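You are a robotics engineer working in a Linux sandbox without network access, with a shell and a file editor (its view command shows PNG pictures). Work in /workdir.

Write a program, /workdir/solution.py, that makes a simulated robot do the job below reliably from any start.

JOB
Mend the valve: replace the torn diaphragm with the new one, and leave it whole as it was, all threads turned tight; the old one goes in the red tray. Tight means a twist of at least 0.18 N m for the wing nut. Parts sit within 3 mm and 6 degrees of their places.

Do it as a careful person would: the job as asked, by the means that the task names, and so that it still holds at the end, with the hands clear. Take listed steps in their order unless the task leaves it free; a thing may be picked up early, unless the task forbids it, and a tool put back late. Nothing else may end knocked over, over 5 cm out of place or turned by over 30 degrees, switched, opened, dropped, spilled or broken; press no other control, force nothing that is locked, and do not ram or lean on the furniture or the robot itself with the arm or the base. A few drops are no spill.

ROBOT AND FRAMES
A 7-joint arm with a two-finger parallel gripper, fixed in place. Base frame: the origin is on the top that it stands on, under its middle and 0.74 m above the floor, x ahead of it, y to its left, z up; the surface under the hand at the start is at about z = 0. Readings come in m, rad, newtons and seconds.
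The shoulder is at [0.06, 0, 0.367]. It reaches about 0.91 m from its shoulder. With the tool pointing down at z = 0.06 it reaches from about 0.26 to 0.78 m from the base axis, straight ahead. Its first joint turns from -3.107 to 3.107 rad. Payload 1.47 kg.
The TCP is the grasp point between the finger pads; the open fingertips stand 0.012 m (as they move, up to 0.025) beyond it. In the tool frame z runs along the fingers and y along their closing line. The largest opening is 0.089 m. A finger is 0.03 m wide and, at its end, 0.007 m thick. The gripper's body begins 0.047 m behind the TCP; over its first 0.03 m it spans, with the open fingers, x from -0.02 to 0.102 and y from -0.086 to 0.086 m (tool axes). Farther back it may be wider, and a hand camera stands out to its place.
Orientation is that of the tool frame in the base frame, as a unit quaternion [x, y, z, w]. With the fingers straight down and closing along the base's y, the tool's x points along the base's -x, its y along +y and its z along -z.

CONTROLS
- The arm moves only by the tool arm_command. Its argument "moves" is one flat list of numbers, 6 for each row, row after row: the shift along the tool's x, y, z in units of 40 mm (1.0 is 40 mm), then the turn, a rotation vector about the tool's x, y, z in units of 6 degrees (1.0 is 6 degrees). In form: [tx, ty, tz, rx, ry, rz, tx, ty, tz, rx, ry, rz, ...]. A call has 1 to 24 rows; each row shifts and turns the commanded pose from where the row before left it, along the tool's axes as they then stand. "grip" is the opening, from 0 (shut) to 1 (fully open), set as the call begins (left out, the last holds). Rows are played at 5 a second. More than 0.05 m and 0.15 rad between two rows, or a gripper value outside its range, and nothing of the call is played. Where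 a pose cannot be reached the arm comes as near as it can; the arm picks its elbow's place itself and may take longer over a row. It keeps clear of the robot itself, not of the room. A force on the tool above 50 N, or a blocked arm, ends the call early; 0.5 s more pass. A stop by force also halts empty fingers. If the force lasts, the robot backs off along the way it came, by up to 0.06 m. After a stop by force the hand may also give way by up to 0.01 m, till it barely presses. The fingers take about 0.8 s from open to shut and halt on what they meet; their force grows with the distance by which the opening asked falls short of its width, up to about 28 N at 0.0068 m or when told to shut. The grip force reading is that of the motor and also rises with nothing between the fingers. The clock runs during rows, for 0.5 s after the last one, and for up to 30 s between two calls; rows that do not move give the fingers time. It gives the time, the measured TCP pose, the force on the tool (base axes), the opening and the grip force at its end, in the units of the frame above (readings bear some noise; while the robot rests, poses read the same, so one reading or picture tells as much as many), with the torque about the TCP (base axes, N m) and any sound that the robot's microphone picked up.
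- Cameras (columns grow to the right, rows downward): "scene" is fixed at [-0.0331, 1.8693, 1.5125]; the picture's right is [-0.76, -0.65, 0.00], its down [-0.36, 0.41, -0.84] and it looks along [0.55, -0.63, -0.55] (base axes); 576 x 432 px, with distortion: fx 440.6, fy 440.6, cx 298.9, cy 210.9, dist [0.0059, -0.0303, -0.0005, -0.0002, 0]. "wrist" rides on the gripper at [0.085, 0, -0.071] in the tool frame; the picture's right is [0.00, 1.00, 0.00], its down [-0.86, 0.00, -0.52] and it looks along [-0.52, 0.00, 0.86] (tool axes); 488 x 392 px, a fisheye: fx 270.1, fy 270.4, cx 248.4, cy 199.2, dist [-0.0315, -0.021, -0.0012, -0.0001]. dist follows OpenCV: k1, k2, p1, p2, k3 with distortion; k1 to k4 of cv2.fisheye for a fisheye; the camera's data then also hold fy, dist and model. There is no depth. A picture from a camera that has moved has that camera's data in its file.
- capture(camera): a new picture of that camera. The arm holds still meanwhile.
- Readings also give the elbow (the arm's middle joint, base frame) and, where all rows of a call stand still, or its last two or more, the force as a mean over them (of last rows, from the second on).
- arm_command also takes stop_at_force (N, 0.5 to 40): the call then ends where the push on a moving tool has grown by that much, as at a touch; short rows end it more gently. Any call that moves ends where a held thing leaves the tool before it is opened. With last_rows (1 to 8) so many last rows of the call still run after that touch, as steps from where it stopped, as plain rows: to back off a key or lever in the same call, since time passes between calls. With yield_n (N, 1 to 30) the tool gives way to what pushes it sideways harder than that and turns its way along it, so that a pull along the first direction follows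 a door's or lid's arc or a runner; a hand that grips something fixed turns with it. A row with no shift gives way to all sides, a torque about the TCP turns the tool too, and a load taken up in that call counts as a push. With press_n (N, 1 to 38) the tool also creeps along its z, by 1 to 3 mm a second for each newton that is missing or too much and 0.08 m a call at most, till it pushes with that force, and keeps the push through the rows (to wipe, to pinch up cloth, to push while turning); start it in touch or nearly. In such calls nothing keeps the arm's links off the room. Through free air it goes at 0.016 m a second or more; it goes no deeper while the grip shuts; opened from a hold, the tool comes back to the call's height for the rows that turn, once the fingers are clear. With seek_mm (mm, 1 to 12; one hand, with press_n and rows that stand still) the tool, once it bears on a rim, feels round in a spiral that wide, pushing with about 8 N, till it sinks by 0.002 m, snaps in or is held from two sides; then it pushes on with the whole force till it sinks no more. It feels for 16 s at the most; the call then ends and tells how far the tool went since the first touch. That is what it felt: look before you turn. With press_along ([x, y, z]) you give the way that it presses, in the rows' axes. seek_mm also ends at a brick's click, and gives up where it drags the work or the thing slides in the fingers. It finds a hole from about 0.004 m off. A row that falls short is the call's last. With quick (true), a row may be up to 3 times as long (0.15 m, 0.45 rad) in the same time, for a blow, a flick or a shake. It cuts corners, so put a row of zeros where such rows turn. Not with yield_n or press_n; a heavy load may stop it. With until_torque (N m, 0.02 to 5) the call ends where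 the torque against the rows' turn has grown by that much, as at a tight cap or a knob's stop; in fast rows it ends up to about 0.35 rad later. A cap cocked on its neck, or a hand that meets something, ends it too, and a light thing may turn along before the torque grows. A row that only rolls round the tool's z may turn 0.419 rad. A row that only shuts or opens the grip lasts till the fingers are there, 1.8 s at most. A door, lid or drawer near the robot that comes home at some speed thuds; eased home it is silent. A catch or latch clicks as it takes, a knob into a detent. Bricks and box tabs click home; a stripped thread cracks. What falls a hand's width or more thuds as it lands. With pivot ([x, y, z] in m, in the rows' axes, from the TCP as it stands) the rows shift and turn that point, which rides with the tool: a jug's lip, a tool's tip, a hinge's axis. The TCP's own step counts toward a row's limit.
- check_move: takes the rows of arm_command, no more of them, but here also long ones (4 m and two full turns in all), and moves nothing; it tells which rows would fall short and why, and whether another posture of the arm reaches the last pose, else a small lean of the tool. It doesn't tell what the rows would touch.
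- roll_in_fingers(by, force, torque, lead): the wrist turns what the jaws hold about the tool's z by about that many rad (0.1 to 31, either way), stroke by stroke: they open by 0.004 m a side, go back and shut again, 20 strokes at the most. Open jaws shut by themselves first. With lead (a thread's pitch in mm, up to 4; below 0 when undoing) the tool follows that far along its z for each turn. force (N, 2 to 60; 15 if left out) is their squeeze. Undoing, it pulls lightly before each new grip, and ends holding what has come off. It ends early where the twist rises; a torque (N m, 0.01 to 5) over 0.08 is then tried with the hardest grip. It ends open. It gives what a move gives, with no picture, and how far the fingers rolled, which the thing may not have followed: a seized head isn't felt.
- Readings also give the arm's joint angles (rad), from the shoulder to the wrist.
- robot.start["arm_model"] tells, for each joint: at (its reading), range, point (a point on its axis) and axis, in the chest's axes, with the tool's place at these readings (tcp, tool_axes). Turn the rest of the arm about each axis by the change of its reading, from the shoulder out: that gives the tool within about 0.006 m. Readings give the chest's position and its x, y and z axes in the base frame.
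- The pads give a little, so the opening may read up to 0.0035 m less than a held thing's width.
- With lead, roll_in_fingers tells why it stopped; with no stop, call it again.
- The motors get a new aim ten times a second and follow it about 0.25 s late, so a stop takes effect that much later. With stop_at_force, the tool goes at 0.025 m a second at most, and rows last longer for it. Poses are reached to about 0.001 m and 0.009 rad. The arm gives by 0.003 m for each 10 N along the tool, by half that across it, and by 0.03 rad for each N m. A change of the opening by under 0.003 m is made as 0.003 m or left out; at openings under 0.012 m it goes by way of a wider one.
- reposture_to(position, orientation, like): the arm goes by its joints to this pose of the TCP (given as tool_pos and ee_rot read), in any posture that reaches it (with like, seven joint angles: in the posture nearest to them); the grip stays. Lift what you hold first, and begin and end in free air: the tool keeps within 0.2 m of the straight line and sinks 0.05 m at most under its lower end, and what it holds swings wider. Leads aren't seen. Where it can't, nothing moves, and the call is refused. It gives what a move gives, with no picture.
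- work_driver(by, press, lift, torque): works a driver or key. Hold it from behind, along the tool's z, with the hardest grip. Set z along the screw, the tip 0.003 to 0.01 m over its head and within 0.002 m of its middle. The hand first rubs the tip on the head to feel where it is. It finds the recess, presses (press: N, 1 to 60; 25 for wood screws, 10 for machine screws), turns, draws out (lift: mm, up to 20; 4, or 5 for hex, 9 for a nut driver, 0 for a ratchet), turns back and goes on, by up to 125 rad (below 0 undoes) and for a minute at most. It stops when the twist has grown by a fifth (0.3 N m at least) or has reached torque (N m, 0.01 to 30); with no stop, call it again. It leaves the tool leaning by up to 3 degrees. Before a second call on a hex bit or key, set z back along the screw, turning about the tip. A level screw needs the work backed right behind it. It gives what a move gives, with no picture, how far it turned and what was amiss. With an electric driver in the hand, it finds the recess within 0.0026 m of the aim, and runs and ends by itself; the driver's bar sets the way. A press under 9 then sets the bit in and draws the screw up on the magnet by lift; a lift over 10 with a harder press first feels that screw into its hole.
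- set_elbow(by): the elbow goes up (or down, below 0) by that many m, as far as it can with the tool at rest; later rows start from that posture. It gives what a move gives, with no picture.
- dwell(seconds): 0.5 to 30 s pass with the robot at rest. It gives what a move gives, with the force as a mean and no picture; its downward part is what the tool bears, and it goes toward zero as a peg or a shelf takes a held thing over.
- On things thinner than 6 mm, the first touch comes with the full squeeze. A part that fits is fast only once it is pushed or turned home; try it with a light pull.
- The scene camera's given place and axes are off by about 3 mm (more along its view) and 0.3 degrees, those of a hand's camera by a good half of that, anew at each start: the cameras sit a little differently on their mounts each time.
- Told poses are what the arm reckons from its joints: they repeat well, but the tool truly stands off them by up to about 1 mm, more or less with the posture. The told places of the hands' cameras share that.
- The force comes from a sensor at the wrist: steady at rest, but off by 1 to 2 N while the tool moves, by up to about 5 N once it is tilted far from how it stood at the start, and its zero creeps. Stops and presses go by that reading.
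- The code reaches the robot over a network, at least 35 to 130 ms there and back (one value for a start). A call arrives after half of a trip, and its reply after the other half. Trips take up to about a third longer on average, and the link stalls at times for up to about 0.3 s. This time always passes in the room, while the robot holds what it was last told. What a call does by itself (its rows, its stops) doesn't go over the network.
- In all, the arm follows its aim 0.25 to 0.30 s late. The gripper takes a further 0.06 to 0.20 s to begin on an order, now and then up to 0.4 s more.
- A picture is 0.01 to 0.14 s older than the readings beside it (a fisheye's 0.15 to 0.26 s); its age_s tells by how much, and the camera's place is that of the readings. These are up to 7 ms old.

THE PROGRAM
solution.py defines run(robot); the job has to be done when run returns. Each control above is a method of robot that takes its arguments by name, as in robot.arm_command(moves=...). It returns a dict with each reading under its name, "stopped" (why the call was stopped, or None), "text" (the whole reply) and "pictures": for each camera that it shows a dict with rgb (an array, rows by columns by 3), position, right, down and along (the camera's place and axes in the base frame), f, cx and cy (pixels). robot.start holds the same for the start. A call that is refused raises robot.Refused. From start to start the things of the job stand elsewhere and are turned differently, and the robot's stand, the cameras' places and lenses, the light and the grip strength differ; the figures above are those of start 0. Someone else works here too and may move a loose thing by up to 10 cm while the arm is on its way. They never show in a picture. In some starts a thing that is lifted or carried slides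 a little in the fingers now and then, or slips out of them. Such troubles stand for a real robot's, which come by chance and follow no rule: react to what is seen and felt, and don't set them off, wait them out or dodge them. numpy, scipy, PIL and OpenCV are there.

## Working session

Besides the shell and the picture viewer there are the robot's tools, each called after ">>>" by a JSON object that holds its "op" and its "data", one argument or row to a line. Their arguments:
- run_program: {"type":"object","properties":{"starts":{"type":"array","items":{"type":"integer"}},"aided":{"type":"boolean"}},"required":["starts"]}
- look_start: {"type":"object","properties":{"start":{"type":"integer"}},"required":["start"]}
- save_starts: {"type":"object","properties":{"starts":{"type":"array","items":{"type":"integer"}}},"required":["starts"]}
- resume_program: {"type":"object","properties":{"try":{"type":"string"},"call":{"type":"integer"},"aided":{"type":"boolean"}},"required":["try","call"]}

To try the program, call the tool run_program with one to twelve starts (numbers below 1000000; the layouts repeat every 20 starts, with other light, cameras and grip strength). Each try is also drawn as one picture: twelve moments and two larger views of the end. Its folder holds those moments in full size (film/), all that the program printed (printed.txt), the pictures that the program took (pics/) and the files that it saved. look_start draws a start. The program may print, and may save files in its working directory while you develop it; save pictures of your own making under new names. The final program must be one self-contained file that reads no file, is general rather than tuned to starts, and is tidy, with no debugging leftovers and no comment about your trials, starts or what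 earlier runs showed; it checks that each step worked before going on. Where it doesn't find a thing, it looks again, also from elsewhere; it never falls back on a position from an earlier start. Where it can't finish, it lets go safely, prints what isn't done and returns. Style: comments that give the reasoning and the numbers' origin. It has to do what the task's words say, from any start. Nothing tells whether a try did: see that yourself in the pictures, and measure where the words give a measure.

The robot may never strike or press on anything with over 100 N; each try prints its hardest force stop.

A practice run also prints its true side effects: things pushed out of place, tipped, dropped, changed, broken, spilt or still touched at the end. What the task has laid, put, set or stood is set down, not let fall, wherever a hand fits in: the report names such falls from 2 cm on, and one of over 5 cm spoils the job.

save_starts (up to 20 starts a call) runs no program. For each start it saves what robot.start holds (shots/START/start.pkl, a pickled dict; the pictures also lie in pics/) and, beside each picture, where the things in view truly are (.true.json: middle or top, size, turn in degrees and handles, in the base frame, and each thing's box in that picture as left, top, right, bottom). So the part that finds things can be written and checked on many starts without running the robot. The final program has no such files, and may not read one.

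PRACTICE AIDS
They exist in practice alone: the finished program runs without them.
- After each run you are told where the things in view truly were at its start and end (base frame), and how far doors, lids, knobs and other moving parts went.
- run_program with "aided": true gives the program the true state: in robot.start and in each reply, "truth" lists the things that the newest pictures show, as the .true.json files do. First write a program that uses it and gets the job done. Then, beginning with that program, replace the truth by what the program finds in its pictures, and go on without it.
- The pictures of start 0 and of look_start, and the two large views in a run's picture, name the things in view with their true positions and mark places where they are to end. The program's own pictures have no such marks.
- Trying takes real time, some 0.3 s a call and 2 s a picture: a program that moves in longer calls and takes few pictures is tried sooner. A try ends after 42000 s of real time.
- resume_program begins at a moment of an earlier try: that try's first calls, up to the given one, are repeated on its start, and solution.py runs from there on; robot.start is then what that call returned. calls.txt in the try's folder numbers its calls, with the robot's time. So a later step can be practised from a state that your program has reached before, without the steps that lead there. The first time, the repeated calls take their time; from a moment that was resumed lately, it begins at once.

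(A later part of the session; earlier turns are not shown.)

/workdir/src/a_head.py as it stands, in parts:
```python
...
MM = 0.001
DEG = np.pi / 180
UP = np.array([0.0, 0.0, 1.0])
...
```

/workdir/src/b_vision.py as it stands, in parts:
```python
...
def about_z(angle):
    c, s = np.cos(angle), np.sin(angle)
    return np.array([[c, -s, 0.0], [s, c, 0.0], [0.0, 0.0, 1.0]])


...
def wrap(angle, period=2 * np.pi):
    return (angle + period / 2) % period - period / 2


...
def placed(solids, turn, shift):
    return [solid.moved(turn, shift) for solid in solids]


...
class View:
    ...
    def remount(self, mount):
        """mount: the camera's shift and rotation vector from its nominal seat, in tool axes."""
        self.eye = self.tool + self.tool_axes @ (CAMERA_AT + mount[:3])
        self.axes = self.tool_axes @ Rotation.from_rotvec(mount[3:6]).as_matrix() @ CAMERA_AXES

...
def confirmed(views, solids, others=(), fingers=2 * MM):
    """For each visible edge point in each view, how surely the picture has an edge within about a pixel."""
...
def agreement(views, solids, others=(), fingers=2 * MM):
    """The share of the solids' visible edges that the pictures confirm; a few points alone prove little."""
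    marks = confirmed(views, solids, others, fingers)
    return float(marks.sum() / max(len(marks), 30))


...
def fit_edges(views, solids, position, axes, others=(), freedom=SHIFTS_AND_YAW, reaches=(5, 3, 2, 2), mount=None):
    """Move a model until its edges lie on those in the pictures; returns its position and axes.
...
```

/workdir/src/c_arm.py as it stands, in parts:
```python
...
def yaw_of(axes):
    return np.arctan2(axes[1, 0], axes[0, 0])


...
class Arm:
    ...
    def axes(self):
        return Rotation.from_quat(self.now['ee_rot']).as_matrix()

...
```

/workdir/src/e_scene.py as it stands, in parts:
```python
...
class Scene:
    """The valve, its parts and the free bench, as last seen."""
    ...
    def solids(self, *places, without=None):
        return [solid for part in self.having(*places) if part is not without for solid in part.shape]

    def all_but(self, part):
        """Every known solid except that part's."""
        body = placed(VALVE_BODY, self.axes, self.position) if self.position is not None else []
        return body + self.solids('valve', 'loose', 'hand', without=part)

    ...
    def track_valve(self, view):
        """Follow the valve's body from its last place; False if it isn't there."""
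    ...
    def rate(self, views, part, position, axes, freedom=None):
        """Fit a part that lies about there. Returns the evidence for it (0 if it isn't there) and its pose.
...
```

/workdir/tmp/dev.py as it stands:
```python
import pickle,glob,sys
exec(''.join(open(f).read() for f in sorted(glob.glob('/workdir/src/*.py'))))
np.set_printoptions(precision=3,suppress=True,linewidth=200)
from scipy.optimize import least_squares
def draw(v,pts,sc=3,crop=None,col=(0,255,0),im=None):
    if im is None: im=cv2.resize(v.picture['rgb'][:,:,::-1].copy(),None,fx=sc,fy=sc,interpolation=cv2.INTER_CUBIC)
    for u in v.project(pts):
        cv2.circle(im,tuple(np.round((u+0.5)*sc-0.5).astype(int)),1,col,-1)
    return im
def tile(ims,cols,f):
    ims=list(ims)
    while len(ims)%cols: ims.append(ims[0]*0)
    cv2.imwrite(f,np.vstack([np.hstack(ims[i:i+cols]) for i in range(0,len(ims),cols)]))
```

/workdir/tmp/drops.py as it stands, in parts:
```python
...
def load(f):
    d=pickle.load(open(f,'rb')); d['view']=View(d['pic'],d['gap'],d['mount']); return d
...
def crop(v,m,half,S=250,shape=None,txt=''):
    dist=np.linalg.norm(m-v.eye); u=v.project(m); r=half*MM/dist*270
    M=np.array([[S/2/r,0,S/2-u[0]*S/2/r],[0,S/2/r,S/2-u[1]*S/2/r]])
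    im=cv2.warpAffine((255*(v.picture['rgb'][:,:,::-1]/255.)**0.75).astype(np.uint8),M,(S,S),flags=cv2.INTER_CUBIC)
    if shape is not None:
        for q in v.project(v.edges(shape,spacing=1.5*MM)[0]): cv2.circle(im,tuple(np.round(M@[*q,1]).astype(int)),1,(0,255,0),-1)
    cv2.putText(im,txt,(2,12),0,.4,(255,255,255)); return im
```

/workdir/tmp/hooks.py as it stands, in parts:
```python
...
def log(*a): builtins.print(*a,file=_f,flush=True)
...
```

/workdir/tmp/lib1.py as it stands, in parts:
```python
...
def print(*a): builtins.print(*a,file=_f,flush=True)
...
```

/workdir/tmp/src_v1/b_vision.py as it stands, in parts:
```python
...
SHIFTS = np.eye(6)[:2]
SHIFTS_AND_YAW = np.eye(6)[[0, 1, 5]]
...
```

```bash
cd /workdir && cat > tmp/t8.py <<'E'
exec(open('/workdir/tmp/drops.py').read())
def scene_from(d):
    sc=Scene(); sc.position,sc.axes=d['valve']
    for n,p in d['parts'].items():
        P=sc.parts[n]; P.where={'bench':'loose'}.get(p['where'],p['where']); P.position,P.axes,P.seat_yaw=p['position'],p['axes'],p['seat_yaw']
        if P.position is None: P.where='lost'
    return sc
if __name__=='__main__':
  for r in ['018_start0','018_start13']:
    for l in open(f'runs/{r}/log.txt'):
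        m=re.search(r'c\d+ (.*): (left|at grip) .* p(\d+) (true.*)',l)
        if not m: continue
        d=load(f'runs/{r}/p{int(m[3]):03d}.pkl'); sc=scene_from(d); P=sc.parts[m[1]]; v=d['view']
        ok=sc.track_valve(v) if m[2]=='left' else None
        p0,a0=P.position,P.axes
        e,p,a=sc.rate([v],P,p0,a0); o=sc.all_but(P)
        n=len(confirmed([v],placed(P.solids,a,p),o))
        up=[round(sc.rate([v],P,p0+h*MM*UP,a0,np.eye(6)[[5]])[0]) for h in (0,2,4)]
        print(r[4:],m[1],m[2],ok,'ev %.0f n %d agree %.2f'%(e,n,agreement([v],placed(P.solids,a,p),o)),((p-p0)*1000)[:2].round(1),'yaw %.1f'%np.degrees(wrap(yaw_of(a)-yaw_of(a0))),up,m[4])
E
python3 tmp/t8.py
```

```text
start0 new diaphragm at grip None ev 0 n 153 agree 0.10 [ 1.4 -0. ] yaw 0.0 [0, 0, 0] true-est [-27.41 -14.55   0.  ] tilt 0 yaw 178
start0 new diaphragm at grip None ev 42 n 151 agree 0.70 [-0.9 -0.1] yaw 0.0 [28, 27, 0] true-est [-1.63  0.62  0.  ] tilt 0 yaw 178
start0 new diaphragm left True ev 43 n 151 agree 0.70 [-0.4 -0.1] yaw 0.0 [37, 30, 5] true-est [-0.79  0.44  0.  ] tilt 0 yaw 111
start0 plunger at grip None ev 8 n 61 agree 0.56 [-0.4 -0.2] yaw 0.0 [4, 0, 0] true-est [-0.73 -0.14  0.  ] tilt 0 yaw 0
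start0 plunger left True ev 16 n 45 agree 0.77 [1.6 0.7] yaw 0.0 [3, 0, 0] true-est [ 0.32 -0.05  0.  ] tilt 0 yaw 5
start0 bonnet at grip None ev 76 n 230 agree 0.75 [ 0.6 -0.2] yaw 0.0 [27, 3, 0] true-est [-0.47 -0.3   0.  ] tilt 0 yaw -0
start0 bonnet left True ev 83 n 244 agree 0.76 [ 0.8 -0. ] yaw 0.0 [44, 7, 0] true-est [ 0.1  -0.02  0.  ] tilt 0 yaw -0
start0 bracket at grip None ev 128 n 274 agree 0.89 [-0.1 -0.4] yaw -0.2 [100, 17, 0] true-est [-0.65 -0.16  0.15] tilt 0 yaw 0
start0 bracket left True ev 106 n 243 agree 0.86 [0.4 0.3] yaw 0.1 [71, 43, 33] true-est [-0.04  1.    0.15] tilt 0 yaw -0
start0 second wing nut at grip None ev 34 n 120 agree 0.70 [-0.4 -0.9] yaw -0.5 [21, 22, 4] true-est [-0.59 -0.78 -0.39] tilt 0 yaw -1
start0 second wing nut left True ev 22 n 110 agree 0.62 [-0.8 -0.3] yaw 2.5 [6, 0, 0] true-est [-0.85 -0.13 -0.39] tilt 0 yaw -176
start0 first wing nut at grip None ev 19 n 120 agree 0.58 [0.6 0.3] yaw -0.2 [20, 4, 0] true-est [-0.59 -0.02 -0.39] tilt 0 yaw -0
start0 first wing nut left True ev 23 n 110 agree 0.63 [-0.5 -0.5] yaw 3.5 [12, 0, 0] true-est [-0.83  0.35 -0.39] tilt 0 yaw -176
start0 coil at grip None ev 69 n 260 agree 0.69 [-0.  -0.1] yaw -1.2 [69, 0, 0] true-est [-1.19  0.53  0.75] tilt 0 yaw 92
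start0 coil left True ev 63 n 245 agree 0.68 [0.7 0.6] yaw -1.2 [48, 22, 6] true-est [-0.1   0.44  0.75] tilt 0 yaw 93
start0 cap at grip None ev 21 n 87 agree 0.66 [ 0.3 -0.4] yaw 0.0 [13, 0, 0] true-est [-0.8   0.17  0.25] tilt 0 yaw 0
start0 cap left True ev 39 n 86 agree 0.87 [0.5 1.1] yaw 0.0 [7, 0, 0] true-est [0.31 1.16 0.25] tilt 0 yaw -0
start13 new diaphragm at grip None ev 38 n 152 agree 0.67 [-0.1 -1.2] yaw 0.0 [0, 0, 0] true-est [ 0.93 -0.72  0.  ] tilt 0 yaw -148
start13 new diaphragm left True ev 28 n 153 agree 0.60 [ 0.6 -0.3] yaw 0.0 [21, 5, 0] true-est [ 0.93 -0.12  0.  ] tilt 0 yaw -27
start13 plunger at grip None ev 22 n 61 agree 0.79 [0.3 1. ] yaw 0.0 [9, 1, 0] true-est [0.99 1.22 0.  ] tilt 0 yaw 0
start13 plunger left True ev 18 n 45 agree 0.82 [ 0.8 -0.6] yaw 0.0 [7, 4, 4] true-est [ 1.75 -0.44  0.  ] tilt 0 yaw 1
start13 bonnet at grip None ev 87 n 234 agree 0.79 [-0.1  0.5] yaw 0.0 [43, 0, 0] true-est [1.03 0.76 0.  ] tilt 0 yaw -0
start13 bonnet left True ev 47 n 244 agree 0.61 [ 0.6 -1.1] yaw 0.0 [18, 0, 0] true-est [ 0.92 -0.93  0.  ] tilt 0 yaw -0
start13 bracket at grip None ev 111 n 274 agree 0.82 [0.3 0. ] yaw -0.0 [95, 0, 0] true-est [0.93 0.91 0.15] tilt 0 yaw 0
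start13 bracket left True ev 102 n 240 agree 0.85 [ 0.6 -0.5] yaw -0.1 [38, 20, 7] true-est [0.97 0.05 0.15] tilt 0 yaw 0
start13 second wing nut at grip None ev 35 n 121 agree 0.71 [-0.4 -0.5] yaw 0.5 [25, 15, 0] true-est [ 0.21 -0.16 -0.39] tilt 0 yaw 1
start13 second wing nut left True ev 23 n 111 agree 0.63 [ 0.4 -0.3] yaw 3.0 [16, 0, 0] true-est [ 0.45  0.97 -0.39] tilt 0 yaw -176
start13 first wing nut at grip None ev 36 n 120 agree 0.72 [-1.  -0.6] yaw 0.9 [21, 28, 4] true-est [-0.19 -0.18 -0.39] tilt 0 yaw 0
start13 first wing nut left True ev 22 n 110 agree 0.62 [ 0.5 -1.2] yaw 2.9 [0, 0, 0] true-est [ 0.84  0.61 -0.39] tilt 0 yaw -176
start13 coil at grip None ev 73 n 171 agree 0.85 [ 0.1 -0.2] yaw 0.1 [66, 14, 0] true-est [0.87 0.5  0.75] tilt 0 yaw 94
start13 coil left True ev 65 n 170 agree 0.80 [ 0.7 -1.2] yaw 0.1 [29, 14, 4] true-est [ 0.31 -0.79  0.75] tilt 0 yaw 95
start13 cap at grip None ev 28 n 87 agree 0.75 [0.1 0.1] yaw 0.0 [26, 6, 0] true-est [0.11 0.64 0.25] tilt 0 yaw 0
start13 cap left True ev 38 n 87 agree 0.86 [ 0.8 -0.7] yaw 0.0 [11, 0, 0] true-est [ 1.43 -1.5   1.25] tilt 0 yaw 1
```

```bash
cd /workdir && cat > tmp/t9.py <<'E'
exec(open('/workdir/tmp/t8.py').read().split("if __name__")[0])
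res=[]
for r in sorted(glob.glob('runs/018_*')+glob.glob('runs/020_*')):
    D=load(r+'/p009.pkl'); sc=scene_from(D); P=sc.parts['coil']; o=sc.all_but(P)
    out=[];V=[]
    for k in range(3,9):
        d=load(r+'/p%03d.pkl'%k); v=d['view']; v.remount(D['mount']); V.append(v)
        side=np.degrees(wrap(np.arctan2(*(v.eye-P.position)[1::-1])-yaw_of(P.axes)))
        es=[]
        for off in (-6,6):
            p,a=fit_edges([v],P.solids,P.position,P.axes@about_z(off*DEG),o,SHIFTS_AND_YAW,(5,3,2,2,2))
            es.append(np.degrees(wrap(yaw_of(a)-yaw_of(P.axes))))
        res.append((side,*es))
    p,a=fit_edges(V,P.solids,P.position,P.axes@about_z(6*DEG),o,SHIFTS_AND_YAW,(5,3,2,2,2)); print(r,np.degrees(wrap(yaw_of(a)-yaw_of(P.axes))))
res=np.array(res)
for lo in range(-180,180,30):
    m=res[(res[:,0]>=lo)&(res[:,0]<lo+30)]; print(lo,m[:,1:].ravel().round(1))
E
python3 tmp/t9.py; grep coil runs/018_start13/log.txt | cut -c1-200
```

```text
runs/018_start0 4.0137337193575355
runs/018_start1 0.16174626927649519
runs/018_start13 0.5417641273220262
runs/018_start2 2.736069713538014
runs/018_start4 -0.03774379675068158
runs/018_start7 1.6736935411092386
runs/020_start0 4.556195541325587
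runs/020_start13 0.4531183281518573
runs/020_start16 0.7942414310460755
runs/020_start3 -0.08234233299562112
runs/020_start5 3.184211381201275
runs/020_start9 1.1704809036087074
-180 [-0.6  6.  -6.4 -0.  -0.1  0.1 -0.3 -0.3 -2.8  4.   0.   1.3]
-150 [-5.4  3.9 -0.7  2.7 -5.4  3.8 -1.3 -0.1  0.   0.3]
-120 [-3.3  6.6 -3.3  6.4  1.2  5.5  1.   1.  -3.2  6.6 -3.2  1.3  1.   5.3  1.2  5.4]
-90 [0.8 1.1 0.7 3.6]
-60 [-6.4  3.6 -3.6  5.1 -5.6  3.7 -1.1  4.1 -2.8  5.3]
-30 [-2.8  3.5 -0.9  3.2  0.1  4.2 -3.5  4.   0.2  3.5  0.5  3.2 -0.1  4.2  0.2  4.  -0.   3.3  0.2  3.3 -1.9  3. ]
0 [-3.   1.6 -1.5  1.3 -3.7  5.5 -3.9  3.1 -1.2  6.5]
30 [-3.9  4.2 -5.3  1.8 -3.3  4.7 -4.9  0.4 -4.9  3.9]
60 [-1.   0.8 -6.   2.1 -5.2 -1.1 -5.6  2.6 -7.5 -1.5 -6.4  2.7 -2.6 -1.2 -4.9 -0.7]
90 [-1.2 -0.5 -4.7  6.3]
120 [-3.8  6.5 -0.5 -0.5 -3.8  6.5 -0.7  0.3 -0.8  0.4]
150 [-6.   6.  -4.   0.5 -6.   6.  -0.3  3.2 -1.5 -1.4 -3.8  0.6 -6.   6.  -6.   6.  -2.7 -2.2 -6.   0.3]
  70.8 c43 coil: gripped | p [ 531.5 -249.3  117.8] yaw -65 F [0.3, -0.1, 0.2] Mz 0.01 gap 33.8 
  72.6 c44 coil: pulled | p [ 531.2 -249.2  123.8] yaw -65 F [0.3, -0.3, -0.7] Mz 0.0 gap 33.8 
  75.1 c45 coil: lifted | p [ 530.9 -249.5  159.8] yaw -65 F [-0.1, 0.0, -1.2] Mz 0.01 gap 33.8 
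  81.2 c49 coil: over spot | p [576.   36.3  54.8] yaw 49 F [0.1, 0.2, -0.7] Mz 0.0 gap 33.8 p13 true-est [0.21 0.91 0.87] tilt 0 yaw 90
  84.3 c50 coil: touched | p [576.9  36.3  42.7] yaw 49 F [0.0, 0.4, 0.0] Mz -0.01 gap 33.8 
  88.2 c53 coil: released | p [576.7  36.6  84.6] yaw 49 F [-0.1, 0.5, -0.4] Mz 0.02 gap 54.0 
   part p14 coil True [ 0.28 -1.11] -2.1 merit 0.81 true-est [0.36 1.63 0.75] tilt 0 yaw 92
   part p64 coil True [-0.39  1.02] -1.8 merit 0.85 true-est [0.87 0.5  0.75] tilt 0 yaw 94
1093.5 c592 coil: at grip | p [576.5  36.5  43.1] yaw 45 F [0.6, 0.1, 0.1] Mz -0.01 gap 54.0 p65 true-est [0.87 0.5  0.75] tilt 0 yaw 94
1106.4 c602 coil: aligned [ 0.15 -0.34 41.  ] | p [ 531.  -249.3  159.1] yaw -65 F [0.0, -0.1, -0.9] Mz -0.01 gap 33.8 p67 true-est [-0.04  0.16  0.85] tilt 0 yaw 94
1113.7 c604 coil: lowered [ 0.25 -0.14  0.  ] | p [ 531.1 -249.1  118.1] yaw -65 F [0.0, 0.1, 0.0] Mz 0.0 gap 33.8 
1117.7 c608 coil: left | p [ 531.1 -249.   159.9] yaw -65 F [-0.2, 0.3, 0.2] Mz -0.01 gap 54.0 p68 true-est [ 0.31 -0.79  0.75] tilt 0 yaw 95
```

```bash
cd /workdir && cat > tmp/t9.py <<'E'
exec(open('/workdir/tmp/t8.py').read().split("if __name__")[0])
res=[];ims=[]
A=np.arange(-14,14.1,1)
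for r in sorted(glob.glob('runs/018_*')+glob.glob('runs/020_*')):
    D=load(r+'/p009.pkl'); sc=scene_from(D); P=sc.parts['coil']; o=sc.all_but(P)
    tot=0
    for k in range(3,9):
        d=load(r+'/p%03d.pkl'%k); v=d['view']; v.remount(D['mount'])
        side=np.degrees(wrap(np.arctan2(*(v.eye-P.position)[1::-1])-yaw_of(P.axes)))
        p,a=fit_edges([v],P.solids[:2],P.position,P.axes,o,SHIFTS,(3,2,2))
        m=[]
        for off in A:
            sh=placed(P.solids,P.axes@about_z(off*DEG),p); c=confirmed([v],sh[2:],o+sh[:2]); m.append(c.sum()-.3*len(c))
        m=np.convolve(m,[1,2,1],'same')/4; tot=tot+m
        res.append((side,A[m.argmax()],m.max()))
        if abs(side)<70 and len(ims)<16 and k in (4,5,6,7):
            c=P.position+P.axes@[.015,0,.015]; ims+=[crop(v,c,22,300),crop(v,c,22,300,placed(P.solids,P.axes,p))]
    print(r,A[tot.argmax()])
res=np.array(res)
for lo in range(-180,180,30):
    m=res[(res[:,0]>=lo)&(res[:,0]<lo+30)]; print(lo,m[:,1].round(1),m[:,2].round())
tile(ims,4,'tmp/a.png')
E
python3 tmp/t9.py
```

```text
runs/018_start0 0.0
runs/018_start1 0.0
runs/018_start13 0.0
runs/018_start2 0.0
runs/018_start4 0.0
runs/018_start7 1.0
runs/020_start0 0.0
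runs/020_start13 0.0
runs/020_start16 0.0
runs/020_start3 0.0
runs/020_start5 0.0
runs/020_start9 0.0
-180 [ 0.  0.  0.  0. -1.  1.] [ 2. 12. 17. 20. 20. 17.]
-150 [ 0. -1.  0. -1.  0.] [21. 11. 18. 17. 19.]
-120 [1. 2. 1. 1. 1. 1. 1. 1.] [23. 27. 19. 25. 23. 27. 25. 25.]
-90 [1. 1.] [44. 30.]
-60 [0. 1. 0. 1. 1.] [21. 45. 27. 24. 35.]
-30 [ 0. -1.  0.  1.  1.  1.  0.  0.  1.  1.  0.] [29. 48. 16. 36.  9. 35. 27. 19. 35. 17. 24.]
0 [-1.  1.  0. -1. -1.] [21. 29. 31. 43. 32.]
30 [ 1.  0.  5.  0. -1.] [32. 21. 33. 24. 31.]
60 [-1. -1. -1. -1. -1. -1. -1. -1.] [14. 19. 21. 35. 15. 18. 22. 36.]
90 [-1.  0.] [21. 30.]
120 [0. 0. 0. 0. 1.] [21. 21. 23. 17. 15.]
150 [14.  1. 13.  0. -1.  1. 14. 13. -2.  2.] [ 1. 25.  3. 21.  4.  6.  1.  4.  5.  1.]
```

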